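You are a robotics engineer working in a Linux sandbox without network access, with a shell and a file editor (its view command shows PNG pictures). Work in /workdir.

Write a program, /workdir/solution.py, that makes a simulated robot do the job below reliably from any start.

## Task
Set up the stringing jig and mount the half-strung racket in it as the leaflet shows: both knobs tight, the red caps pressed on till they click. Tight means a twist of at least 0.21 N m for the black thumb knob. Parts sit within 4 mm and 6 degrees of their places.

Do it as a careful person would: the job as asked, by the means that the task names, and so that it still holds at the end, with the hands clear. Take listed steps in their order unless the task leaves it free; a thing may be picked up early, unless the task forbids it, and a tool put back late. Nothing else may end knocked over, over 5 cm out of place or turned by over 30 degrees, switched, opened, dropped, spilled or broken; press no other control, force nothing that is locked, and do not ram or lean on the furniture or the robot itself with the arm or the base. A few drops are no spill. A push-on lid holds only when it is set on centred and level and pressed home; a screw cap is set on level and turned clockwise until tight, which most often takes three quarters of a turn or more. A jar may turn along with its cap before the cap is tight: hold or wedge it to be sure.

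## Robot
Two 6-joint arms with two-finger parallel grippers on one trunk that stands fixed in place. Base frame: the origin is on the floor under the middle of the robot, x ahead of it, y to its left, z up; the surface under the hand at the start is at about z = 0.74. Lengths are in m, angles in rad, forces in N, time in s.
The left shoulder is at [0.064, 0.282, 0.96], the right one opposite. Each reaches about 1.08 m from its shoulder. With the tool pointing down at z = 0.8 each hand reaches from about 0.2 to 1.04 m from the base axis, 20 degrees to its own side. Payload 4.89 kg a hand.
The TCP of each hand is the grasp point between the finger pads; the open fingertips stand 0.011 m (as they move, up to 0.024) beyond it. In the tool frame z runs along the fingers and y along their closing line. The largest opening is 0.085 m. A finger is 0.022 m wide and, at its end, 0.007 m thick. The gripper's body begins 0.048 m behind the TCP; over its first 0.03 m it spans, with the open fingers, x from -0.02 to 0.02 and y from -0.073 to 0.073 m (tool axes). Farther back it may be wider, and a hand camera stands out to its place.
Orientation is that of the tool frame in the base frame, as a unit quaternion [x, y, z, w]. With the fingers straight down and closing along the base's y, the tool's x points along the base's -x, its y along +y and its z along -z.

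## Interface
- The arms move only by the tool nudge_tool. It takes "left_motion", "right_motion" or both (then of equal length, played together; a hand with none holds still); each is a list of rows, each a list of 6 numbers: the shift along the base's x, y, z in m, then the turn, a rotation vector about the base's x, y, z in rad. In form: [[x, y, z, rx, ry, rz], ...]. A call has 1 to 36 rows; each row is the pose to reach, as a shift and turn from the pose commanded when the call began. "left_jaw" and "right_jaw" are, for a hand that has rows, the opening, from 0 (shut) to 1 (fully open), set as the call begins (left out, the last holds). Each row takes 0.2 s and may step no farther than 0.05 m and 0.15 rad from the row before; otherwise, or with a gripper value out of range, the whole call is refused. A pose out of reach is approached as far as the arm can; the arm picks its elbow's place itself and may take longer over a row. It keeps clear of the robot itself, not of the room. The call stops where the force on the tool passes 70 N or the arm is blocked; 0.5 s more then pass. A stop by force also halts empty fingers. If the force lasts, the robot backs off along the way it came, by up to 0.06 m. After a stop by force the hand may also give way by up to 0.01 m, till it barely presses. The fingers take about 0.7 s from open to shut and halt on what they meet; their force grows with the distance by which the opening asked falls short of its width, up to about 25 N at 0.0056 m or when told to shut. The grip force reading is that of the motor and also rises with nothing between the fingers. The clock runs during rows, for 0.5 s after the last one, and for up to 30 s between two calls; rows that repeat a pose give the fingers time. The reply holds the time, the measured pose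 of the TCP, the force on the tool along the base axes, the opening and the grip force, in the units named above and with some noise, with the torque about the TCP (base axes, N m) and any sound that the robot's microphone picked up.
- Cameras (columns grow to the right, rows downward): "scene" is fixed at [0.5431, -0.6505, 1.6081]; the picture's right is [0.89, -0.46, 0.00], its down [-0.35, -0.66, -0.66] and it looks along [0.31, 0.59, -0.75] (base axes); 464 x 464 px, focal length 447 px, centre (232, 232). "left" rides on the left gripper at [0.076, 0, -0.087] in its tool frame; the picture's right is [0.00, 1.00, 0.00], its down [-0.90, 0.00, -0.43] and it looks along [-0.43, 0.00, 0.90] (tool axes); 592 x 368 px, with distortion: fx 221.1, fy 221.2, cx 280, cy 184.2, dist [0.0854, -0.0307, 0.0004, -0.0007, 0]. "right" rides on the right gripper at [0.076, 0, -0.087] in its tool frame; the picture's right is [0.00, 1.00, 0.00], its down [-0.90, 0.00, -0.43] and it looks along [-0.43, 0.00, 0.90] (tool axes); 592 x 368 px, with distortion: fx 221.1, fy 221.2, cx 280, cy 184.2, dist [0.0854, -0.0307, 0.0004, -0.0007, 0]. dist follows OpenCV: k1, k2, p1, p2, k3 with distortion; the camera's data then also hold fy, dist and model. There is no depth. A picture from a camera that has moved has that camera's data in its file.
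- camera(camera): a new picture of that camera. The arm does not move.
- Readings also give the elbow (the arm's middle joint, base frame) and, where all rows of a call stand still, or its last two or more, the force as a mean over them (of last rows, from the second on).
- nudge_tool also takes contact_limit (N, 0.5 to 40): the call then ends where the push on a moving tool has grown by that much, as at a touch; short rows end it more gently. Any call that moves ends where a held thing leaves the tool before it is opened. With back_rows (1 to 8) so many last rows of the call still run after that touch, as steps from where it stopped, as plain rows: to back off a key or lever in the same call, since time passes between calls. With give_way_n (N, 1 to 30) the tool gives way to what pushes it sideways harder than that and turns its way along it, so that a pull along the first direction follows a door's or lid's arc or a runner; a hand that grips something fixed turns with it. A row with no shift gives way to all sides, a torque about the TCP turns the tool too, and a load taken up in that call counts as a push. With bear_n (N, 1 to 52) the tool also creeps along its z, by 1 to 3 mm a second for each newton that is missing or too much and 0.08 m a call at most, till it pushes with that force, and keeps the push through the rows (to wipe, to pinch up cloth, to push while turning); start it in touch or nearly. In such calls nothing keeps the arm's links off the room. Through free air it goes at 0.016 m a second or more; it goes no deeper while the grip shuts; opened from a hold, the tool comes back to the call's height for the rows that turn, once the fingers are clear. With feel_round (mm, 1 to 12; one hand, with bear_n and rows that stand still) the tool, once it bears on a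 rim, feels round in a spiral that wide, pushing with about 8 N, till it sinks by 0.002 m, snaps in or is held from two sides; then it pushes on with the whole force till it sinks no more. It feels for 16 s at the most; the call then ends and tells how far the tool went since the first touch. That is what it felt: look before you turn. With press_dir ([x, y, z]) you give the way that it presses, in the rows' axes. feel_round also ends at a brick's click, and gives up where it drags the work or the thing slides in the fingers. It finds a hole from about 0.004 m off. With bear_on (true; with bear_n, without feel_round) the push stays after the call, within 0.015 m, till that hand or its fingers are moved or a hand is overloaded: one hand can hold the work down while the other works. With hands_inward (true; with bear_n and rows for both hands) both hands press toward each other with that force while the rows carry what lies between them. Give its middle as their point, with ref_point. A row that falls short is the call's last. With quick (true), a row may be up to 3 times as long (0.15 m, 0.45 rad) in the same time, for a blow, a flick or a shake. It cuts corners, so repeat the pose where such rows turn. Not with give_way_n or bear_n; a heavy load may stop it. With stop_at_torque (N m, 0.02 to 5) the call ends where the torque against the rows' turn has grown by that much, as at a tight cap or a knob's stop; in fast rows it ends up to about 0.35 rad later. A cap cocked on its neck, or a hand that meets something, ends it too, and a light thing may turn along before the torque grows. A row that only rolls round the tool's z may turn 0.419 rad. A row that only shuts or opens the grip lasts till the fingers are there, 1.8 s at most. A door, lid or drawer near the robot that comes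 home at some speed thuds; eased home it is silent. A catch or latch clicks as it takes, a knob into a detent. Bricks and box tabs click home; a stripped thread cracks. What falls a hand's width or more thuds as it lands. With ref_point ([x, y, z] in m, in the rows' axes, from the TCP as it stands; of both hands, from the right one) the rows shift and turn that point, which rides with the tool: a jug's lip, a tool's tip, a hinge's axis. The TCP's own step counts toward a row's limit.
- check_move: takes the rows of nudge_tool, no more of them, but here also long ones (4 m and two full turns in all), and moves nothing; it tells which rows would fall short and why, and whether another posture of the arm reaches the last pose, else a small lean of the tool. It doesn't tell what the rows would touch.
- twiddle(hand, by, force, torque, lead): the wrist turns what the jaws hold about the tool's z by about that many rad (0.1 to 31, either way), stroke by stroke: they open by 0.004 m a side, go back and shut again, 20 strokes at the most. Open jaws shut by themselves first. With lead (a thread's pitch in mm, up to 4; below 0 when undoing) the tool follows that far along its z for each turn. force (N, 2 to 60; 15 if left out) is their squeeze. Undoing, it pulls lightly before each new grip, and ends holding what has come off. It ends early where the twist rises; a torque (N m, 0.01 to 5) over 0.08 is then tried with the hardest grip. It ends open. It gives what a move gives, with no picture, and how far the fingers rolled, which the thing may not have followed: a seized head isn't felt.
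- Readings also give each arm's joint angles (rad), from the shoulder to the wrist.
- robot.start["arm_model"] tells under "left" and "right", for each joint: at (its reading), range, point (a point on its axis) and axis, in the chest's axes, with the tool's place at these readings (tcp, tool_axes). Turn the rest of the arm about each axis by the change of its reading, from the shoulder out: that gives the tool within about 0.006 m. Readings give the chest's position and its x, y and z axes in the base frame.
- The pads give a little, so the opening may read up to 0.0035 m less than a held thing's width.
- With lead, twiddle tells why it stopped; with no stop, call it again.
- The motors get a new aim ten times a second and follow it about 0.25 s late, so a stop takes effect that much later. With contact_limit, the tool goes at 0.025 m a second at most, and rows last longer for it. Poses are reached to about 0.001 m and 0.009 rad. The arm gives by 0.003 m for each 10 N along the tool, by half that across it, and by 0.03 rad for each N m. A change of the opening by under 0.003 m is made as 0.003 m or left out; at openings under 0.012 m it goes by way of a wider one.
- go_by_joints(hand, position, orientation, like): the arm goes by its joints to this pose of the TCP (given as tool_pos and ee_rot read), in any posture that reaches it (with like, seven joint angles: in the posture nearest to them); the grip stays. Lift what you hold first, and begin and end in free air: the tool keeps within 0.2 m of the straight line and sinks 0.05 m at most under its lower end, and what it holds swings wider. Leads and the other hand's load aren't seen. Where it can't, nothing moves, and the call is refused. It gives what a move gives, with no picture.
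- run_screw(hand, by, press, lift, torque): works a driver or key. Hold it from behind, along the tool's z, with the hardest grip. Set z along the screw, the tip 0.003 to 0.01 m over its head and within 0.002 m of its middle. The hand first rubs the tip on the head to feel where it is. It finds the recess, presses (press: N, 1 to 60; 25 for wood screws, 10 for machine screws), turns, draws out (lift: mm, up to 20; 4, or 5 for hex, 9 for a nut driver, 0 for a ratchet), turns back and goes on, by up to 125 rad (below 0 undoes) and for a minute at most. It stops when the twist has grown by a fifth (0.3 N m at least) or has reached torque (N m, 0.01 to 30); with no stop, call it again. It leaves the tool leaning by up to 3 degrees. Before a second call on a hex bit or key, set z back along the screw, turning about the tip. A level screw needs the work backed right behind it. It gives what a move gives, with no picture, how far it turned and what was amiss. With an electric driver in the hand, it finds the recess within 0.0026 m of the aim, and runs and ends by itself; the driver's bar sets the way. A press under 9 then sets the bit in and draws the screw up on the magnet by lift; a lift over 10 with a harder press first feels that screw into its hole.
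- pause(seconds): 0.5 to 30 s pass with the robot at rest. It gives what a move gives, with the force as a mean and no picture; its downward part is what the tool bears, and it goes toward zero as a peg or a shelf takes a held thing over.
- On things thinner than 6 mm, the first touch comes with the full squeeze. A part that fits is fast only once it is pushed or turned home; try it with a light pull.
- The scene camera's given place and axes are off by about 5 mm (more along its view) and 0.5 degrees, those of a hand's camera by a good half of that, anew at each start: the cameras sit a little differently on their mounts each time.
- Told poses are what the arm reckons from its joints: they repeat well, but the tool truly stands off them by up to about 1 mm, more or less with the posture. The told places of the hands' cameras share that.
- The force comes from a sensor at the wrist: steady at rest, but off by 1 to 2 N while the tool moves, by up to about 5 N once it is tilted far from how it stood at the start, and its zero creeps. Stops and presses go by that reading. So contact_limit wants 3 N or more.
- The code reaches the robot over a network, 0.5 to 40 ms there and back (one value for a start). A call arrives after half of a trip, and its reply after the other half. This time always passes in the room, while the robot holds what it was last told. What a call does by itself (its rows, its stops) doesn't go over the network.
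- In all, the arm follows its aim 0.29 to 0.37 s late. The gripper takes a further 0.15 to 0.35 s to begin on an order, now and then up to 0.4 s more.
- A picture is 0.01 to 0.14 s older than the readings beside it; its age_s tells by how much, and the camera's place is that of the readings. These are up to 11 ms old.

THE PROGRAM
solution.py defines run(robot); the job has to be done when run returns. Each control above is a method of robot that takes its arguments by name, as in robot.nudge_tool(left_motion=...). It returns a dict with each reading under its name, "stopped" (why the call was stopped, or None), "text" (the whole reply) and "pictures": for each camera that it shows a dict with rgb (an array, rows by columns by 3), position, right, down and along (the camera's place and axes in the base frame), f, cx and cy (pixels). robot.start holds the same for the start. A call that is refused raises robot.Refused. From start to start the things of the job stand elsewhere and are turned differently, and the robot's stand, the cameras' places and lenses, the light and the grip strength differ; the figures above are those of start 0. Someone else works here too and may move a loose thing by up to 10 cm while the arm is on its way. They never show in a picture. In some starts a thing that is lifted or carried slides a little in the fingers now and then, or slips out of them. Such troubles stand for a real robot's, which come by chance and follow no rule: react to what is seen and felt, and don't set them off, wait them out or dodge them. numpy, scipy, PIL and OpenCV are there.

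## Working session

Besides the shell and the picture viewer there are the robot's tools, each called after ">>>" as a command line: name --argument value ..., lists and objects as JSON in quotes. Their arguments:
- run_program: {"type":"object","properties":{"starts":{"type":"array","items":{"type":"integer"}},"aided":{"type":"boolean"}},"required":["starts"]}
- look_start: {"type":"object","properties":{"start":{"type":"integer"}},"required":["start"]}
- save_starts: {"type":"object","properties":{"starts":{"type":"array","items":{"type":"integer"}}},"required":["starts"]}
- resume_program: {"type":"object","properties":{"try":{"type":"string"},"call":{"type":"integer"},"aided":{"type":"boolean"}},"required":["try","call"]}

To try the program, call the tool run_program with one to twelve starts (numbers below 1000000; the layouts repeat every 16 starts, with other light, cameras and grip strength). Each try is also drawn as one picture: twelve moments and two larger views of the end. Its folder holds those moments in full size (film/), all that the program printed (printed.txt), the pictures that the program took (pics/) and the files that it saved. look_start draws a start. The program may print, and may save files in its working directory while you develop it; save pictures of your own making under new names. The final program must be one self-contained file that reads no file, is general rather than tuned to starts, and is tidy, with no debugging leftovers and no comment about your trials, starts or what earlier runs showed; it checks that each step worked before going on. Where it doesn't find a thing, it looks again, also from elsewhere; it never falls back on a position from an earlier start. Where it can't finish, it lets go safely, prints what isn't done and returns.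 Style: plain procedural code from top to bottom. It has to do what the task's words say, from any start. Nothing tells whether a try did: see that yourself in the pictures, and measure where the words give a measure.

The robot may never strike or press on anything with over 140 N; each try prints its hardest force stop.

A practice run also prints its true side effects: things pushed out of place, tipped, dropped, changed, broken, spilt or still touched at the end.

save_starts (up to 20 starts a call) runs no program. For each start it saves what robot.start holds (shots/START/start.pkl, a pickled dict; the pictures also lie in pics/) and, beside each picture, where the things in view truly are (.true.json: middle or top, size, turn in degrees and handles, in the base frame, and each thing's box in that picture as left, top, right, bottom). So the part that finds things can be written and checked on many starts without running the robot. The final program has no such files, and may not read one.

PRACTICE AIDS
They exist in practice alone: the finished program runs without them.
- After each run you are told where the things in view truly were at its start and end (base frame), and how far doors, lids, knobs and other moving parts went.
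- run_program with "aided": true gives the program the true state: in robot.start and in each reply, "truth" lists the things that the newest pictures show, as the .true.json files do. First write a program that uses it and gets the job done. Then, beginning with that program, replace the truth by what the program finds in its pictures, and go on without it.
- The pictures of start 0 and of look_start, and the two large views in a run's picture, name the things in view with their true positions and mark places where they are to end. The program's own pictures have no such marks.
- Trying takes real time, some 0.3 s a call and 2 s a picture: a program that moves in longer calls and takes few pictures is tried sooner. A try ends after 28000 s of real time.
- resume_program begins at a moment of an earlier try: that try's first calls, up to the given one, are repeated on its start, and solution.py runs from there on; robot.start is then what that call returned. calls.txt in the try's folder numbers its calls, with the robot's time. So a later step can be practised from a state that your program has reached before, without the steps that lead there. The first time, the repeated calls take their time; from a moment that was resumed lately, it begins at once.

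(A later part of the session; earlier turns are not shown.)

```bash
cd /workdir && cat src/c_find.py
```

```text
# ---------------------------------------------------------------- finding things

FREE_PLAY = (0.01, 0.01, 0.006, 15, 15, 15)
FLAT_PLAY = (0.01, 0.01, 0, 0, 0, 10)
RACKET_PLAY = (0.0002, 0.01, 0.01, 2, 0.02, 0.02)
SURE = 0.28
AWL_TIP = TABLE + BOARD + 0.004
ROOM = dict(front=0.0, wall=9.0)
PLATE_TINT = (-0.01, 0.075)


def facing(shots, point, most=4):
    """The nearest pictures that show this point."""
    shots = [shot for shot in shots if shows(shot, point)]
    return sorted(shots, key=lambda shot: np.linalg.norm(shot["pos"] - point))[:most]


def resting(kind, spot, rot, floor=TABLE):
    """A thing turned like this, with its middle over the spot, on the floor."""
    thing = make_thing(kind, (0, 0, 0), rot)
    thing["pos"] = np.array([*(spot[:2] - middle_of(thing)[:2]), floor - lowest(thing)])
    return thing


def find_jig(shots):
    guesses = [make_thing("jig", (0.85, 0.05, TABLE), yaw(angle)) for angle in range(-12, 13, 2)]
    guess = scan(guesses, shift_grid(0.13, 0.25, 0.006), shots, [], 5)[0]
    jig = fit(guess, shots, [], FLAT_PLAY, reaches=(8, 6, 4, 3, 2))
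    return jig if likeness(jig, shots, []) > 0.2 else None


def calibrate(jig, shots):
    """Learn from several views of the jig how one hand's camera sits; gives the jig as that hand sees it."""
    mount, jig = MOUNT[shots[0]["hand"]], dict(jig)
    stiffness = np.diag(np.array([0.01, 0.01, 0.03] + [0.004] * 3 + [0.008] * 3) ** -2)
    for reach in (10, 8, 6, 5, 4, 3, 2, 2, 1.5, 1.5):
        rows = []
        for shot in shots:
            eye, axes = viewpoint(shot)
            points, pull, offset, clear, length = match_edges(jig, shot, [], reach)
            rows.append(np.column_stack([pull[:, :2], np.cross(points - jig["pos"], pull)[:, 2], -pull @ axes,
                                         -np.cross(points - eye, pull) @ axes, offset, clear ** 2 * length]))
        rows = np.vstack(rows)
        step = robust_step(rows[:, :9], rows[:, 9], rows[:, 10], stiffness, np.r_[0, 0, 0, mount], reach / 3)
        jig["pos"], jig["rot"] = jig["pos"] + [*step[:2], 0], turn(UP * step[2]) @ jig["rot"]
        mount += step[3:]
    plate = to_base(jig, shift_grid(0.08, 0.13, 0.01, [PLATE]))
    tints = np.vstack([sample(tint_map(shot)[0], project(shot, plate))[in_view(shot, plate)] for shot in shots])
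    CAST[shots[0]["hand"]] += np.median(tints, axis=0) - PLATE_TINT
    return jig


def find_slabs(kind, colour, height, shots):
    """Large patches of one colour, as blocks of this height on the table."""
    patch = top_view(shots, [colour_map(shot, colour) for shot in shots], TABLE + min(height, 0.02))[0] > 0.45
    patch = ndimage.binary_fill_holes(patch & on_table(GRID, 0.004))
    labels, count = ndimage.label(ndimage.binary_opening(patch, np.ones((12, 12))))
    slabs = []
    for cells in (GRID[labels == k + 1] for k in range(count)):
        middle, size, angle = cv2.minAreaRect(cells.astype(np.float32))
        if len(cells) > 500 and max(size) < 0.36:
            x, y = np.array(size) / 2 + 0.002
            shape = make_shape([block(colour, (-x, x), (-y, y), (0, height))], 0.005)
            slabs.append(make_thing(kind, (*middle, TABLE), yaw(angle), shape))
    return slabs


def find_table_ends(shots, jig):
    """Where the table gives way to warmer colours: the floor at its front, and a wall at its left."""
    warmth, count = top_view(shots, [tint_map(shot)[0] @ [1, -1] for shot in shots], TABLE)
    bare = (warmth < 0.1) & (count > 0.3)
    xs, ys = GRID[:, 0, 0], GRID[0, :, 1]
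    ROOM["front"] = xs[np.argmax(bare.sum(1) > 0.5 * (count > 0.3).sum(1) + 5)]
    beyond = (ys > jig["pos"][1] + 0.3) & (bare.sum(0) < 0.15 * (count > 0.3).sum(0) + 3)
    ROOM["wall"] = ys[beyond][0] if beyond.any() else ys[-1]


def on_table(spots, margin):
    return (spots[..., 0] > ROOM["front"] + margin) & (spots[..., 1] < ROOM["wall"] - margin)


def edge_risk(spots):
    """From 0 to 1, how readily a thing that falls at these spots would go over the table's edge."""
    return ramp(np.minimum(spots[..., 0] - ROOM["front"], ROOM["wall"] - spots[..., 1]), 0.16, 0.03)


def find_leaflet(shots, jig):
    guesses = [make_thing("leaflet", jig["pos"] + [0.23, 0, 0], yaw(angle) @ pitch(27)) for angle in range(-8, 9)]
    leaflet = scan(guesses, shift_grid(0.07, 0.16, 0.004), shots, [jig], 3)[0]
    strips = [block("any", (-0.004, 0.04), (-0.225, 0.225), (z, z + 0.03)) for z in np.arange(0, 0.29, 0.03)]
    return dict(leaflet, shape=make_shape(strips, 1))


def search_racket(shots, known, level, tips, rolls, play):
    """The best fitting racket whose orange handle lies at about this level, with its score."""
    orange = top_view(shots, [colour_map(shot, "orange") for shot in shots], level + 0.005)[0] > 0.5
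    labels, count = ndimage.label(orange)
    if not count:
        return dict(score=0)
    cells = GRID[labels == np.bincount(labels[orange]).argmax()]
    along = np.linalg.eigh(np.cov(cells.T, bias=True))[1][:, 1]
    heading = np.degrees(np.arctan2(along[1], along[0]))
    rots = [yaw(heading + flip + angle) @ pitch(tip) for flip in (0, 180) for angle in np.arange(-5, 5.1, 0.7)
            for tip in tips]
    guesses = [make_thing("racket", np.r_[cells.mean(0), level] + 0.42 * rot[:, 2], rot) for rot in rots]
    racket = scan(guesses, shift_grid(0.048, 0.008, 0.003) @ yaw(heading).T, shots, known, 3)[0]
    fits = [fit(dict(racket, rot=racket["rot"] @ yaw(roll)), shots, known, play, racket["rot"], (7, 5, 4, 3, 2, 2))
            for roll in rolls]
    return max((dict(racket, score=likeness(racket, shots, known)) for racket in fits), key=score_of)


def find_racket(shots, known):
    """The racket most likely lies flat on the table, but it may have fallen onto something."""
    best = search_racket(shots, known, TABLE + 0.0146, [90.95], [0], RACKET_PLAY)
    for lift in (0.016, 0.034, 0.052, 0.07):
        if best["score"] < 0.5:
            other = search_racket(shots, known, TABLE + lift, range(80, 100, 2), range(-30, 31, 6), FREE_PLAY)
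            best = max(best, dict(other, score=0.9 * other["score"]), key=score_of)
    return best if best["score"] > 0.25 else None


def vacant(points, known):
    """Which of these points over the table are not taken by a known thing."""
    free = on_table(points, 0.008)
    for thing in known:
        if thing["kind"] not in ("board", "jig"):
            free &= distances(thing["shape"], to_own(thing, points)) > 0.02 * (thing["kind"] in ("leaflet", "cloth"))
    return free


def hiding(known):
    return [thing for thing in known if thing["kind"] != "board"]


def seeds(kind, shots, known):
    """Points over the table or a raised racket where the colour of this kind gathers unexplained, the likeliest first."""
    colour, tall = PARTS[kind][1], SHAPES[kind]["high"][:, 2].max()
    layers = [colour_map(shot, colour) for shot in shots]
    if colour in GREYS:
        layers = [layer * cv2.blur(edge_maps(shot).max(0), (5, 5)) * 2 for layer, shot in zip(layers, shots)]
    raised_rackets = [thing for thing in known if thing["kind"] == "racket" and "seat" in thing]
    found = []
    for racket in [None] + raised_rackets:
        floor, best = TABLE + STRINGS * bool(racket), np.zeros(GRID.shape[:2])
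        for height in (0.016, 0.008 + 0.7 * tall):
            view = top_view(shots, layers, floor + height, hiding(known))[0]
            best = np.maximum(best, ndimage.gaussian_filter(view, 2.5) - 0.5 * ndimage.gaussian_filter(view, 8))
        peaks = (best == ndimage.maximum_filter(best, 7)) & (best > 0.06)
        rows = np.column_stack([GRID[peaks], np.full(peaks.sum(), floor + 0.015), best[peaks]])
        found.append(rows[distances(racket["shape"], to_own(racket, rows[:, :3])) < 0.025] if racket else rows)
    found = np.vstack(found)
    points = found[np.argsort(-found[:, 3]), :3]
    return points[vacant(points, known)]


def upright_postures(kind):
    return [yaw(spin) for spin in (range(0, 180, 12) if kind == "clamp" else [0])]


def odd_postures(kind):
    """Tipped over an edge, lying, or on its head."""
    if kind == "clamp":
        return ([rot @ yaw(way) @ pitch(16) @ yaw(-way) for rot in upright_postures(kind) for way in range(0, 360, 60)]
                + [yaw(way) @ pitch(97) @ yaw(spin) for way in range(0, 360, 12) for spin in (0, 90)])
    return ([yaw(way) @ pitch(tip) for tip in (12, 22) for way in range(0, 360, 45)]
            + [yaw(way) @ pitch(90) for way in range(0, 360, 12)] + [pitch(180)])


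def stand_of(awl):
    return make_thing("awl stand", (*awl["pos"][:2], TABLE + BOARD))


def squared(thing):
    """The thing standing or lying flat on what is under it, if it nearly does so already."""
    kind, bottom = thing["kind"], lowest(thing)
    tips = np.array([0, 180] if kind == "clamp" else [0, 87 if kind == "shaft rest" else 90, 180])
    tip = tips[abs(tips - lean(thing)).argmin()]
    floors = TABLE + np.array([0, BOARD, PLATE])
    floor, slack = (AWL_TIP, 0.012) if kind == "awl" and not tip else (floors[abs(floors - bottom).argmin()], 0.006)
    if abs(lean(thing) - tip) > 12 or abs(floor - bottom) > slack:
        return None
    rot = turn(unit(np.cross(thing["rot"][:, 2], UP) + 1e-9) * np.radians(lean(thing) - tip)) @ thing["rot"]
    return dict(thing, **resting(kind, middle_of(thing), rot, floor), square=True)


def hiding_for(thing, known):
    """What may hide this thing: the known things, and round an upright awl its own stand."""
    if thing["kind"] != "awl" or lean(thing) > 12:
        return hiding(known)
    return [other for other in hiding(known) if other["kind"] != "awl stand"] + [stand_of(thing)]


def bore_shown(cap, shots, known):
    """How plainly the pictures that face the cap's foot show its bore; below zero if they show a plain face."""
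    rings = [to_base(cap, ring(0 * UP, radius, 0.002)[0]) for radius in (0.0025, 0.01)]
    total = 0
    for shot in shots:
        frontal = unit(cap["pos"] - viewpoint(shot)[0]) @ cap["rot"][:, 2]
        if frontal > 0.2 and unhidden(shot, rings[0], hiding(known)).all():
            inner, outer = (np.median(sample(shot["image"][..., 0], project(shot, points))) + 6 for points in rings)
            total += frontal * (np.clip(np.log(outer / inner), 0, 0.5) - 0.2)
    return total


def turned_over(thing):
    rot = thing["rot"] @ pitch(180)
    return dict(thing, pos=middle_of(thing) - rot @ thing["shape"]["middle"], rot=rot)


def scored(thing, shots, known):
    """The thing with its likeness as its score, less for a posture that is unlikely. Only its bore tells a cap's ends apart."""
    if thing["kind"] == "cap":
        thing = max(thing, turned_over(thing), key=lambda cap: bore_shown(cap, shots, known))
    odds = (0.7 if lean(thing) > 135 else 1) * ramp(lowest(thing), TABLE - 0.012, TABLE - 0.002)
    if not thing["square"]:
        points = to_base(thing, thing["shape"]["points"])
        propped = any(distances(other["shape"], to_own(other, points)).min() < 0.006 for other in known)
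        odds *= 0.92 if propped else 0.75
    return dict(thing, score=odds * likeness(thing, shots, hiding_for(thing, known)))


def settle(thing, shots, known):
    """Fit a loose part freely, then set it square on what is under it if the pictures bear that out as well."""
    thing = scored(dict(fit(thing, shots, hiding_for(thing, known), FREE_PLAY), square=False), shots, known)
    square = squared(thing)
    if square is None:
        return thing
    share = 0.7 if thing["kind"] == "awl" else 0.85 if angle_between(square["rot"][:, 2], thing["rot"][:, 2]) < 4 else 1
    square = scored(fit(square, shots, hiding_for(square, known), FLAT_PLAY), shots, known)
    return square if square["score"] > share * thing["score"] else thing


def score_of(thing):
    return thing["score"]


def beyond_doubt(thing):
    return thing["score"] > PARTS[thing["kind"]][2]


def overlaps(thing, known):
    inner = to_base(thing, (thing["shape"]["low"] + thing["shape"]["high"]) / 2)
    inner = np.vstack([inner, middle_of(thing)])
    return any(distances(other["shape"], to_own(other, inner)).min() < -0.0006 for other in hiding(known))


def search(kind, spots, rots, tries, shots, known):
    """The best fitting parts of this kind round the spots, in one of these postures, each tried on two floors."""
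    guesses = [resting(kind, spot, rot, AWL_TIP if kind == "awl" and rot[2, 2] > 0.5 else floor_at(spot, known))
               for spot in spots for rot in rots]
    solid, found = [thing for thing in hiding(known) if thing["kind"] != "jig"], []
    for guess in scan(guesses, shift_grid(0.024, 0.024, 0.003, (0, BOARD)), shots, solid, 2)[:3 * tries]:
        middle, views = middle_of(guess), facing(shots, middle_of(guess))
        twin = any(np.linalg.norm(middle - middle_of(thing)) < 0.012 and beyond_doubt(thing) for thing in found)
        if views and not twin and len(found) < tries:
            found.append(settle(guess, views, known))
            if not beyond_doubt(found[-1]) and found[-1]["score"] > 0.15:
                sight = middle - np.mean([shot["pos"] for shot in views], axis=0)
                step = BOARD * (1 if lowest(guess) < floor_at(middle, known) + BOARD / 2 else -1) * sight / sight[2]
                found[-1] = max(found[-1], settle(dict(guess, pos=guess["pos"] + step), views, known), key=score_of)
    return [thing for thing in found if thing["score"] > SURE and on_table(middle_of(thing), 0)]


def floor_at(point, known):
    """The height of what a part at this point would lie on: the strings, the jig's plate or the table."""
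    if point[2] > TABLE + STRINGS:
        return TABLE + STRINGS
    jig = next(thing for thing in known if thing["kind"] == "jig")
    return TABLE + PLATE * (distances(jig["shape"], to_own(jig, np.array([[*point[:2], TABLE + PLATE / 2]])))[0] < 0)


def best_apart(things, wanted, known):
    chosen = []
    for thing in sorted(things, key=score_of, reverse=True):
        if sum(other["kind"] == thing["kind"] for other in chosen) < wanted[thing["kind"]]:
            if not overlaps(thing, known + chosen):
                chosen.append(thing)
    return chosen


def find_parts(wanted, shots, known):
    """So many parts of each kind as are wanted, apart from the known things; fewer if there are none."""
    candidates, good = [], []
    for odd in (False, True):
        for kind, count in wanted.items():
            def short():
                return count - sum(thing["kind"] == kind for thing in good)

            spots = seeds(kind, shots, known + good) if short() else []
            if odd:
                doubtful = [middle_of(thing) for thing in best_apart(candidates, wanted, known)
                            if thing["kind"] == kind and not beyond_doubt(thing)]
                batches = [([spot], rots, tries, facing(shots, spot + 0.01 * UP))
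                           for spot in doubtful + list(spots[:short() + 4])
                           for rots, tries in ((upright_postures(kind), 1), (odd_postures(kind), 3))]
            else:
                spots = spots[:80 if PARTS[kind][1] in GREYS else count + 3]
                batches = [(spots, upright_postures(kind), count + 3, shots)]
            for batch in batches:
                if short() and len(batch[0]):
                    candidates += search(kind, *batch, known + good)
                    good = [thing for thing in best_apart(candidates, wanted, known) if beyond_doubt(thing)]
    return best_apart(candidates, wanted, known)
```

```bash
cd /workdir && cat src/d_plan.py
```

```text
# ---------------------------------------------------------------- planning grips

HANDS = ("left", "right")
DOWN = np.diag([-1.0, 1.0, -1.0])
SHOULDER = {"left": np.array([0.06, 0.42, 0.96]), "right": np.array([0.06, -0.42, 0.96])}
OUTWARD = {"left": 1, "right": -1}
REACH = 0.806
ROLL_LIMIT = 2.95
TRAVEL = TABLE + 0.128
GAP = 0.004
MARGINS = (0.0015, 0.003, 0.005, 0.008, 0.012)
CROWDING = (np.inf, 2.0, 0.9, 0.3, 0.1, 0.0)
REGRIP_COST = 1.2
CELL = 0.001
MAP_CORNER = np.array([0.3, -0.75])
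MAP_SIZE = (1000, 1600)

# For each kind: the width gripped, and three heights above its foot: where the fingertips pass its axis in
# a deep and in a shallow grip from above, and where the middle of the pads lies in a grip from the side.
GRIPS = {"end post": (0.04, 0.039, 0.046, 0.048), "side post": (0.028, 0.028, 0.04, 0.042),
         "shaft rest": (0.03, 0.042, 0.048, 0.05), "clamp": (0.014, 0.033, 0.042, 0.044),
         "disc": (0.042, 0.002, 0.0045, 0.012), "knob": (0.032, 0.009, 0.014, 0.017),
         "cap": (0.03, 0.0065, 0.011, 0.0145), "awl": (0.015, 0.06, 0.07, 0.075),
         "spool": (0.048, 0.008, 0.015, 0.015), "racket": (0.0075, -0.243, -0.228, -0.243)}


def wrist(hand, pos, fingers):
    """The arm for a tool at pos that points along fingers: its two wrist joints, the forearm's end and its axis."""
    joint = pos - 0.242 * fingers
    x, y = (joint[..., k] - SHOULDER[hand][k] for k in (0, 1))
    heading = np.arctan2(y, x) + OUTWARD[hand] * np.arcsin(np.minimum(1, 0.134 / np.hypot(x, y)))
    across = np.stack([-np.sin(heading), np.cos(heading), 0 * heading], -1)
    axis = unit(np.cross(fingers, across))
    return joint, joint - 0.1 * axis, joint - 0.1 * axis + 0.134 * OUTWARD[hand] * across, axis


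def roll_of(hand, pos, rot):
    axis = wrist(hand, pos, rot[..., 2])[3]
    return np.arctan2((axis * rot[..., 1]).sum(-1), -(axis * rot[..., 0]).sum(-1))


def with_roll(hand, pos, fingers, roll):
    axis = wrist(hand, pos, fingers)[3]
    x = np.sin(roll) * np.cross(axis, fingers) - np.cos(roll) * axis
    return np.column_stack([x, np.cross(fingers, x), fingers])


def stretch(hand, pos, rot):
    """How far the arm is stretched at these poses; 9 where the wrist or the wall forbids a pose."""
    joint, inner, forearm, _ = wrist(hand, pos, rot[..., 2])
    sideways = abs((unit(forearm - inner) * rot[..., 2]).sum(-1))
    allowed = ((abs(roll_of(hand, pos, rot)) < ROLL_LIMIT) & (sideways < 0.85)
               & (np.maximum(forearm, joint + 0.02)[..., 1] < ROOM["wall"] - 0.055))
    return np.where(allowed, np.linalg.norm(forearm - SHOULDER[hand], axis=-1), 9)


def skin(solids, gap):
    """Points all over the surface of these solids."""
    points = []
    for is_round, _, low, high in solids:
        if is_round:
            points += [ring(UP * z, high[0], gap)[0] for z in np.arange(low[2], high[2] + gap, 2 * gap)]
        else:
            ticks = [np.linspace(a, b, int(np.ceil((b - a) / gap)) + 1) for a, b in zip(low, high)]
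            cloud = np.stack(np.meshgrid(*ticks), -1).reshape(-1, 3)
            points.append(cloud[((cloud == low) | (cloud == high)).any(1)])
    return np.vstack(points)


BODY_SKIN = skin(HAND_BODY, 0.008)
BALL = unit(np.vstack([ring(UP * z, 1, 0.3)[0] for z in (0, -0.5, -1.2, -4)]))


@functools.cache
def finger_skin(width):
    """Points on the fingers, opened to pass a thing of this width and shut on it."""
    fingers = finger_solids(min(width + 2 * GAP, WIDEST))
    return np.vstack([skin(fingers[:4] + finger_solids(width)[:2], 0.004), skin(fingers[4:], 0.007)])


def arm_skin(hand, pos, rot):
    """Points on the hand's body, the wrist and the lower end of the forearm."""
    joint, inner, forearm, _ = wrist(hand, pos, rot[:, 2])
    half = (SHOULDER[hand] - forearm) / 2
    to_elbow = unit(half + UP * np.sqrt(max(0.408 ** 2 - half @ half, 0)))
    return np.vstack([BODY_SKIN @ rot.T + pos] + [point + 0.062 * BALL for point in (joint, inner, (inner + forearm) / 2)]
                     + [forearm + along * to_elbow + 0.055 * BALL for along in (0, 0.07, 0.14, 0.21)])


def way_out(rot):
    """The steepest way up on which the pads slide along the thing between them."""
    return unit(UP - rot[2, 1] * rot[:, 1])


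def height_maps(things):
    """The height of the table and of these things, once for each of the MARGINS kept round them."""
    flat, tall = np.full(MAP_SIZE, TABLE, np.float32), np.zeros(MAP_SIZE, np.float32)
    flat[:max(0, int((ROOM["front"] - 0.015 - MAP_CORNER[0]) / CELL))] = TABLE - 0.05
    solids = [(to_base(thing, corners), thing["kind"]) for thing in things for corners in thing["shape"]["corners"]]
    for corners, kind in sorted(solids, key=lambda solid: solid[0][:, 2].max()):
        top = corners[:, 2].max()
        cells = np.round((corners[:, :2] - MAP_CORNER) / CELL).astype(np.int32)[:, ::-1]
        is_flat = kind in ("board", "jig") and top < TABLE + PLATE + 0.002
        cv2.fillConvexPoly(flat if is_flat else tall, cv2.convexHull(cells.copy()), float(top))
    tall[:, int((min(ROOM["wall"], 0.84) - 0.005 - MAP_CORNER[1]) / CELL):] = 2
    flat = cv2.dilate(flat, np.ones((5, 5))) + 0.0008
    discs = [cv2.getStructuringElement(cv2.MORPH_ELLIPSE, (2 * round(margin / CELL) + 1,) * 2) for margin in MARGINS]
    return np.array([np.maximum(flat, cv2.dilate(tall, disc) + margin) for disc, margin in zip(discs, MARGINS)])


def heights_under(maps, points):
    x, y = np.clip((points[:, :2] - MAP_CORNER) / CELL + 0.5, 0, np.array(MAP_SIZE) - 1).astype(int).T
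    return maps[..., x, y]


def crowding(maps, points):
    """The cost of how close these points come to anything, all the way straight up."""
    return CROWDING[(heights_under(maps, points) <= points[:, 2]).all(1).sum()]


@functools.cache
def grips_for(kind):
    """Ways to hold this kind, with the tool's poses in the part's own frame: by grip, then by turn about its axis."""
    width, deep, shallow, middle = GRIPS[kind]
    if kind == "racket":
        options = [(width, height, side * tilt, [90 - 90 * side], 0.6 * (height == shallow) + ((tilt - 90) / 35) ** 2)
                   for height in (deep, shallow) for side in (1, -1) for tilt in (90, 80, 100, 70, 110)]
    else:
        faces = [(width, [90, 270]), (0.03, [0, 180])] if kind == "clamp" else [(width, range(0, 360, 10))]
        forms = [(height, tilt, extra) for height, extra in ((deep, 0), (shallow, 0.6))
                 for tilt in (0, 8, 15, 22, 30, 38, 45, -8, -15, -22, -30, -38, -45)]
        forms += [(middle, side * tilt, 0) for tilt in (55, 62, 70, 80, 90, 105, 120, 132, 144) for side in (1, -1)]
        forms += [(deep, tilt, 0.6) for tilt in (160, 180, -160)]
        options = [(width, height, tilt, spins, extra + (min(abs(tilt), 60) / 40) ** 2 + 0.1 * (tilt < 0))
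                   for width, spins in faces for height, tilt, extra in forms]
    grips = []
    for width, height, tilt, spins, cost in options:
        if abs(tilt) > 45:
            half = {"racket": 0.011, "clamp": 0.0225 - width / 2}.get(kind, width / 2)
            room = half - 0.002 - 0.011 * abs(np.cos(np.radians(tilt)))
            crossing = (0, 0, fingertip(width) - min(0.0052, room / max(abs(np.sin(np.radians(tilt))), 0.5)))
        else:
            crossing = (0.005 * np.clip(tilt / 15, -1, 1), 0, fingertip(width))
            height = max(height, min(height, deep) + 0.005 * np.sin(np.radians(abs(tilt))))
        rots = np.array([yaw(spin) @ pitch(-tilt) @ DOWN for spin in spins])
        grips.append(dict(width=width, height=height, tilt=tilt, cost=cost, rots=rots, places=UP * height - rots @ crossing))
    return {key: np.array([grip[key] for grip in grips]) for key in grips[0]}


def tool_for(thing, grip, way):
    grips = grips_for(thing["kind"])
    return to_base(thing, grips["places"][grip, way]), thing["rot"] @ grips["rots"][grip, way]


def efforts_at(thing):
    """By hand, grip and turn: the cost of reaching the thing, if nothing were in the way."""
    grips = grips_for(thing["kind"])
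    pos, rot = tool_for(thing, slice(None), slice(None))
    slant = np.degrees(np.arccos(np.clip(-rot[..., 2, 2], -1, 1)))
    common = grips["cost"][:, None] / 2 + 0.3 * (slant / 45) ** 2 + 5 * rot[..., 2, 1] ** 2
    for failed in thing.get("failed", []):
        common += 1.5 * ((rot * failed).sum((2, 3)) > 2.85)
    common[(slant > 82) | (abs(rot[..., 2, 1]) > 0.45)] = np.inf
    if thing.get("screwed"):
        common[grips["tilt"] != 0] = np.inf
    efforts = []
    for hand in HANDS:
        span = np.maximum(stretch(hand, pos, rot), stretch(hand, pos + UP * max(0, TRAVEL - lowest(thing)), rot) - 0.004)
        efforts.append(np.where(span > REACH, np.inf, common + 0.1 * abs(roll_of(hand, pos, rot)) + 0.3 * ramp(span, 0.77, REACH)))
    return np.array(efforts)


def way_cost(thing, hand, grip, way, maps):
    """The cost of what stands round the thing for a hand that comes down to it this way."""
    pos, rot = tool_for(thing, grip, way)
    fingers = finger_skin(grips_for(thing["kind"])["width"][grip]) @ rot.T + pos
    stations = (0, 0.015, 0.03) if abs(rot[2, 1]) > 0.04 else (0,)
    cost = crowding(maps, np.vstack([fingers + along * way_out(rot) for along in stations]))
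    return cost if cost == np.inf else max(cost, crowding(maps, arm_skin(hand, pos, rot)))


def best_way(thing, side, grip, efforts, maps):
    """The cost and the turn of the best way to the thing for this hand and grip."""
    best = np.inf, 0
    for way in np.argsort(efforts[side, grip]):
        if efforts[side, grip, way] < best[0]:
            best = min(best, (efforts[side, grip, way] + way_cost(thing, HANDS[side], grip, way, maps), way))
    return best


def parking_postures(thing):
    """Upright; for a thing that is not, also lying or on its head."""
    kind = thing["kind"]
    upright = [yaw(spin) for spin in {"awl": (), "clamp": (0, 90)}.get(kind, (0,))]
    lying = [yaw(way) @ pitch(97 if kind == "clamp" else 90) for way in range(0, 360, 60)]
    return upright + lying * int(lean(thing) > 45 or kind == "awl") + [pitch(180)] * int(lean(thing) > 135)


def parking_spots(thing, maps, jig):
    """Places on level ground where the thing could stand or lie for a while, well clear of all else."""
    pool = np.ones((7, 7))
    high, low = cv2.dilate(maps[0], pool)[::6, ::6], cv2.erode(maps[0], pool)[::6, ::6]
    places = []
    for rot in parking_postures(thing):
        lying = abs(rot[2, 2]) < 0.5
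        shadow = to_base(resting(thing["kind"], 0 * UP, rot), np.vstack(thing["shape"]["corners"]))[:, 1::-1]
        cells = np.round(shadow / (6 * CELL)).astype(np.int32) + 12
        footprint = cv2.dilate(cv2.fillConvexPoly(np.zeros((25, 25), np.uint8), cv2.convexHull(cells.copy()), 1), pool[:3, :3])
        level = (cv2.dilate(high, footprint) - cv2.erode(low, footprint) < 0.001) & (high < TABLE + PLATE + 0.002)
        spots = np.column_stack([np.argwhere(level) * 6 * CELL + MAP_CORNER, np.round(high[level] - 0.0008, 3)])
        across, along, up = to_own(jig, spots).T
        spots = spots[on_table(spots, 0.08 if lying else 0.045) & (across < 0.14) & (along > -0.55)
                      & ((abs(across) > 0.07) | (along > 0)) & ((up < PLATE - 0.002) | lying)]
        while len(spots):
            places.append(resting(thing["kind"], spots[0], rot, spots[0, 2]))
            spots = spots[np.linalg.norm(spots - spots[0], axis=1) > (0.08 if lying else 0.045)]
    return places


def cheapest_route(costs, tolls):
    """costs holds, by place and hold, what it takes to get there. The first place is the start, the second the
    goal; at the others the hold may be changed, for a toll. Gives the total and the (place, hold) pairs passed."""
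    ahead, stages = costs[1], []
    for _ in range(3):
        onward = costs + ahead
        by_way_of = costs + (onward.min(1) + tolls)[:, None]
        stages.insert(0, (by_way_of.min(0) < ahead, by_way_of.argmin(0), onward.argmin(1)))
        ahead = np.minimum(ahead, by_way_of.min(0))
    route = [(0, (costs[0] + ahead).argmin())]
    for pays, spot, new_hold in stages:
        hold = route[-1][1]
        if pays[hold]:
            route += [(spot[hold], hold), (spot[hold], new_hold[spot[hold]])]
    return (costs[0] + ahead).min(), route + [(1, route[-1][1])]


def plan_by(places, maps):
    """The first carry on the best route from the first of these places to the second."""
    efforts = [efforts_at(place) for place in places]
    costs = np.array([effort.min(2).ravel() for effort in efforts])
    spots = np.array([place["pos"] for place in places])
    tolls = REGRIP_COST + 0.5 * np.linalg.norm(spots - spots[0], axis=1) + 0.7 * edge_risk(spots)
    tolls[:2] = np.inf
    ways, count = {}, efforts[0].shape[1]
    while True:
        total, route = cheapest_route(costs, tolls)
        unchecked = [stop for stop in route if stop not in ways]
        if total == np.inf:
            return dict(cost=total)
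        if not unchecked:
            side, grip = divmod(route[0][1], count)
            return dict(cost=total, hand=HANDS[side], grip=grip, thing=places[0], start=ways[route[0]],
                        goal=places[route[1][0]], end=ways[route[1]])
        for place, hold in unchecked:
            costs[place, hold], ways[place, hold] = best_way(places[place], *divmod(hold, count), efforts[place], maps)


def cost_of(plan):
    return plan["cost"]


def plan_move(thing, goal, things):
    """The first carry on the thing's way to the goal: straight there, or to a place where it is gripped anew."""
    maps = height_maps([other for other in things if other is not thing])
    plan = plan_by([thing, goal], maps)
    if plan["cost"] > REGRIP_COST + 0.6 and thing["kind"] != "racket":
        plan = plan_by([thing, goal] + parking_spots(thing, maps, things[0]), maps)
    return plan


def plan_aside(blocker, thing, things):
    """A carry that takes the blocker well away from the thing."""
    maps = height_maps([other for other in things if other is not blocker])
    spots = [spot for spot in parking_spots(blocker, maps, things[0])
             if np.linalg.norm(middle_of(spot) - middle_of(thing)) > 0.16
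             and (blocker["kind"] == "awl" or abs(lean(spot) - lean(blocker)) < 45)]
    spots.sort(key=lambda spot: np.linalg.norm(spot["pos"] - blocker["pos"]) + spot["pos"][0] + 0.4 * edge_risk(spot["pos"]))
    return min([plan_by([blocker, spot], maps) for spot in spots[:24]], key=cost_of, default=dict(cost=np.inf))


def plan_step(loose, seat, things):
    """The next carry that gets one of the loose parts nearer to the seat, or clears the way to one of them."""
    best = min((plan_move(thing, seat, things) for thing in loose), key=cost_of)
    for thing in loose if best["cost"] > 2.4 else []:
        def gap(other):
            return distances(thing["shape"], to_own(thing, middle_of(other)[None]))[0]

        near = sorted((other for other in things if other["kind"] in PARTS and "seat" not in other
                       and other is not thing and gap(other) < 0.13), key=gap)[:4]
        for blockers in [[other] for other in near] + [near[:count] for count in range(2, len(near) + 1)]:
            if len(blockers) == 1 or best["cost"] > 9:
                rest = [other for other in things if not any(other is blocker for blocker in blockers)]
                onward = plan_move(thing, seat, rest)["cost"] + len(blockers)
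                for blocker in blockers if onward < best["cost"] else []:
                    aside = plan_aside(blocker, thing, things)
                    best = min(best, dict(aside, cost=aside["cost"] + onward), key=cost_of)
    return best


def can_grip(thing, maps):
    efforts = efforts_at(thing)
    return any(best_way(thing, side, grip, efforts, maps)[0] < 4 for side, grip in np.argwhere(efforts.min(2) < 4))


def plan_slide(thing, things):
    """A short slide under the tips of the shut fingers, to where the thing can be gripped."""
    shape, maps = thing["shape"], height_maps([other for other in things if other is not thing])
    centres, body = to_base(thing, (shape["low"] + shape["high"]) / 2), (shape["high"] - shape["low"]).prod(1).argmax()
    top = np.r_[centres[body, :2], to_base(thing, shape["corners"][body])[:, 2].max()]
    rots = np.array([yaw(way) @ pitch(tip) @ yaw(spin - way) @ DOWN for tip in (0, 12, 24, 36)
                     for way in range(0, 360 if tip else 1, 30) for spin in range(0, 360, 30)])
    places = top - fingertip(0) * rots[:, :, 2] + UP * 0.004 * np.linalg.norm(rots[:, 2, :2], axis=1)[:, None]
    axis, fingers = unit(thing["rot"][:, 2] * [1, 1, 0] + 1e-6), skin(finger_solids(0), 0.004)
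    shifts = [length * yaw(way) @ axis for length in np.arange(0.03, 0.22, 0.02) for way in range(0, 360, 15)]
    for shift in sorted(shifts, key=lambda shift: np.linalg.norm(shift) + 0.4 * shift[0]):
        stations = np.linspace(0 * shift, shift, int(np.linalg.norm(shift) / 0.008) + 2)
        swept = (centres[shape["colours"] != "hole"] + stations[:, None]).reshape(-1, 3)
        if (heights_under(maps[0], swept) > swept[:, 2] + 0.002).any() or edge_risk(top + shift) > 0.7:
            continue
        if not all(can_grip(dict(thing, pos=thing["pos"] + share * shift), maps) for share in (1, 0.85)):
            continue
        for hand in HANDS:
            spans = np.maximum(stretch(hand, places + 0.1 * UP, rots), stretch(hand, places + shift, rots))
            for pos, rot in zip(places[spans < REACH], rots[spans < REACH]):
                points = np.vstack([fingers @ rot.T + pos, arm_skin(hand, pos, rot)])
                if all(crowding(maps, points + station) < np.inf for station in stations):
                    return dict(thing=thing, hand=hand, pos=pos, rot=rot, shift=shift)
    return None
```

```bash
cd /workdir && cat src/e_move.py
```

```text
# ---------------------------------------------------------------- moving and looking

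HOME = {"left": np.array([0.42, 0.36, 1.06]), "right": np.array([0.42, -0.36, 1.06])}
ROBOT = dict(controls=None, reply=None, step=None, clicks=0, searches=0, reseats=0)
# What each hand holds, as a thing in the frame of its tool.
HELD = {"left": None, "right": None}
# Everything known on the table.
THINGS = []


def call(control, **arguments):
    """Use a control of the robot and count the clicks heard meanwhile. Gives why it stopped, if it did."""
    try:
        ROBOT["reply"] = getattr(ROBOT["controls"], control)(**arguments)
    except ROBOT["controls"].Refused:
        return "refused"
    heard = "".join(line for line in ROBOT["reply"]["text"].splitlines() if line.startswith("heard"))
    ROBOT["clicks"] += "snap" in heard or "click" in heard
    return ROBOT["reply"]["stopped"]


def tool(hand):
    reply = ROBOT["reply"]
    return np.array(reply[hand + "_tool_pos"]), Rotation.from_quat(reply[hand + "_ee_rot"]).as_matrix()


def height(hand):
    return tool(hand)[0][2]


def opening(hand):
    return ROBOT["reply"][hand + "_width"]


def all_but(*left_out):
    return [thing for thing in THINGS if not any(thing is other for other in left_out)]


def forget(*things):
    THINGS[:] = all_but(*things)


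def of_kind(kind):
    return [thing for thing in THINGS if thing["kind"] == kind]


def carried(hand, pos, rot):
    """Where the held thing is when the tool is at this pose."""
    return dict(HELD[hand], pos=pos + rot @ HELD[hand]["pos"], rot=rot @ HELD[hand]["rot"])


def note_held(hand, thing):
    pos, rot = tool(hand)
    HELD[hand] = dict(thing, pos=(thing["pos"] - pos) @ rot, rot=rot.T @ thing["rot"])


def rotation_vector(rot):
    return Rotation.from_matrix(rot).as_rotvec()


def jaw(hand, width):
    return {hand + "_jaw": float(np.clip(width / WIDEST, 0, 1))}


def follow(hand, poses, step=0.046, rest=2, **options):
    """Take the tool through these poses and let it settle. Tells whether it got there without a stop."""
    path = [tool(hand)]
    for pos, rot in poses:
        shift, swing = pos - path[-1][0], rotation_vector(rot @ path[-1][1].T)
        count = int(max(np.linalg.norm(shift) / step, np.linalg.norm(swing) / 0.135)) + 1
        path += [(pos - k / count * shift, turn(-k / count * swing) @ rot) for k in range(count)][::-1]
    path = path[1:]
    while path:
        pos, rot = tool(hand)
        swings = [rotation_vector(r @ rot.T) for _, r in path[:33]]
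        count = next((k for k, swing in enumerate(swings) if np.linalg.norm(swing) > 2), len(swings))
        rows = [np.r_[p - pos, swing] for (p, _), swing in zip(path[:count], swings)]
        if not rows or np.linalg.norm(rows[0][:3]) > 0.06:
            return False
        if np.linalg.norm(rows[0][:3]) > 0.048 or np.linalg.norm(rows[0][3:]) > 0.145:
            rows.insert(0, rows[0] / 2)
        path = path[count:]
        options[hand + "_motion"] = np.array(rows + rows[-1:] * (0 if path else rest)).tolist()
        if call("nudge_tool", **options):
            return False
    return np.linalg.norm(tool(hand)[0] - poses[-1][0]) < 0.005


def stand_still(hand, rows, **options):
    return call("nudge_tool", **{hand + "_motion": [[0.0] * 6] * rows}, **options)


def lower(hand, level, limit, step=0.004):
    """Go straight down to this level, or till the tool bears on something with this force."""
    pos, rot = tool(hand)
    return follow(hand, [(np.r_[pos[:2], level], rot)], step, 1, contact_limit=limit)


def raised(hand, pos, rot):
    """The pose straight above this one at which the hand and its load pass over everything."""
    bottom = min((pos + 0.03 * rot[:, 2])[2] - 0.04 * np.linalg.norm(rot[2, :2]), (BODY_SKIN @ rot.T + pos)[:, 2].min())
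    if HELD[hand]:
        bottom = min(bottom, lowest(carried(hand, pos, rot)))
    return pos + UP * max(0, TRAVEL - bottom), rot


def rise(hand):
    pos, rot = tool(hand)
    if raised(hand, pos, rot)[0][2] < pos[2] + 0.003:
        return True
    first = pos + 0.03 * way_out(rot)
    return follow(hand, [(first, rot), raised(hand, first, rot)], 0.02, 1)


def route(hand, corners, rot, step, angle):
    """Poses along the corners, at most a step and an angle apart, on which the tool turns from how it is to rot."""
    corners, start_rot = np.array(corners), tool(hand)[1]
    marks = np.r_[0, np.cumsum(np.linalg.norm(np.diff(corners, axis=0), axis=1) + 1e-6)]
    rolls = roll_of(hand, corners[0], start_rot), roll_of(hand, corners[-1], rot)
    swing = np.hypot(rolls[1] - rolls[0], np.radians(angle_between(start_rot[:, 2], rot[:, 2])) * 1.5)
    poses = []
    for share in np.linspace(0, 1, int(max(marks[-1] / step, swing / angle)) + 2):
        point = np.array([np.interp(share * marks[-1], marks, axis) for axis in corners.T])
        fingers = unit(start_rot[:, 2] + share * (rot - start_rot)[:, 2])
        poses.append((point, with_roll(hand, point, fingers, np.interp(share, (0, 1), rolls))))
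    return poses


def travel(hand, pos, rot, **options):
    """Take the empty hand straight up, then across to the pose above this one. The other hand makes room first."""
    if np.linalg.norm(pos - HOME[hand]) > 0.01:
        go_home(HANDS[hand == "left"])
    if not rise(hand) and not rise(hand):
        return False
    poses = route(hand, [tool(hand)[0], raised(hand, pos, rot)[0]], rot, 0.044, 0.115)
    return follow(hand, [raised(hand, *pose) for pose in poses[1:]], **options)


def skimming(hand, poses, points, heights):
    """The poses, each only as high as it takes for the arm and these points of the tool to clear the heights."""
    floors = []
    for pos, rot in poses:
        cloud = np.vstack([points @ rot.T + pos, arm_skin(hand, pos, rot)])
        floors.append(min(pos[2] + (heights_under(heights, cloud) - cloud[:, 2]).max(), raised(hand, pos, rot)[0][2]))
    floors[0] = max(floors[0], poses[0][0][2])
    apart = abs(np.subtract.outer(*[np.arange(len(poses))] * 2))
    levels = (floors - 0.008 * np.maximum(apart - 1, 0)).max(1)
    return [(np.r_[pos[:2], level], rot) for (pos, rot), level in zip(poses, levels)]


def hazard(hand, poses):
    """How much harm a fall on this way could do. A way beyond the arm's reach comes last."""
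    places, rots = (np.array(column) for column in zip(*poses))
    risks = (places[:, 2] - TABLE) * (1 + 4 * edge_risk(places))
    return risks.sum() + risks[0] * (places[0, 2] - height(hand)) / 0.02 + 99 * (stretch(hand, places, rots) > REACH).sum()


def carry(hand, pos, rot):
    """Take the load to just above this pose, on a way that is low and keeps off the table's edges."""
    held, start, maps = HELD[hand], tool(hand)[0], height_maps(THINGS)
    heights = np.maximum(np.maximum(maps[0], TABLE) + 0.012, maps[-1]) + 0.004
    box = block("any", *zip(held["shape"]["low"].min(0), held["shape"]["high"].max(0)))
    points = np.vstack([to_base(held, skin([box], 0.008)), finger_skin(held["width"])])
    detours = [[]] + [[spot] for middle in (start, (start + pos) / 2) for spot in ring(middle, 0.08, 1)[0]]
    ways = [skimming(hand, route(hand, [start, *detour, pos], rot, 0.01, 0.055), points, heights) for detour in detours]
    way = min(ways, key=functools.partial(hazard, hand))
    return follow(hand, way[:1] + way[:-1:2] + way[-1:], 0.026)


def go_home(hand):
    if np.linalg.norm(tool(hand)[0] - HOME[hand]) > 0.01:
        travel(hand, HOME[hand], DOWN)


def snap(hand):
    return make_shot(hand, ROBOT["controls"].camera(camera=hand)["pictures"][hand], *tool(hand), opening(hand))


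def look(hand, point, spin, distance=0.18):
    """A picture of the point, with the camera turned by spin (degrees) about it. The tool leans as little as it must."""
    maps, points = height_maps(THINGS), np.vstack([finger_skin(WIDEST), BODY_SKIN])
    rots = np.array([yaw(way) @ pitch(tip) @ yaw(spin + extra - way) @ DOWN for extra in (0, 40, -40)
                     for tip in range(0, 50, 6) for way in range(0, 360, 20)])
    places = point - distance * rots[:, :, 2]
    places[:, 2] = np.maximum(places[:, 2], TRAVEL + 0.045)
    spans = stretch(hand, places, rots)
    for k in np.argsort(np.arange(len(rots)) // 18 + spans):
        if spans[k] < REACH - 0.004 and crowding(maps, points @ rots[k].T + places[k]) == 0:
            return [snap(hand)] if travel(hand, places[k], rots[k], **jaw(hand, WIDEST)) else []
    return []


def look_round(hand, centre, views):
    return [shot for x, y, spin in views for shot in look(hand, np.r_[centre[:2] + [x, y], TABLE], spin)]


def nearer_hand(point):
    return min(HANDS, key=lambda hand: np.linalg.norm(point - SHOULDER[hand]))
```

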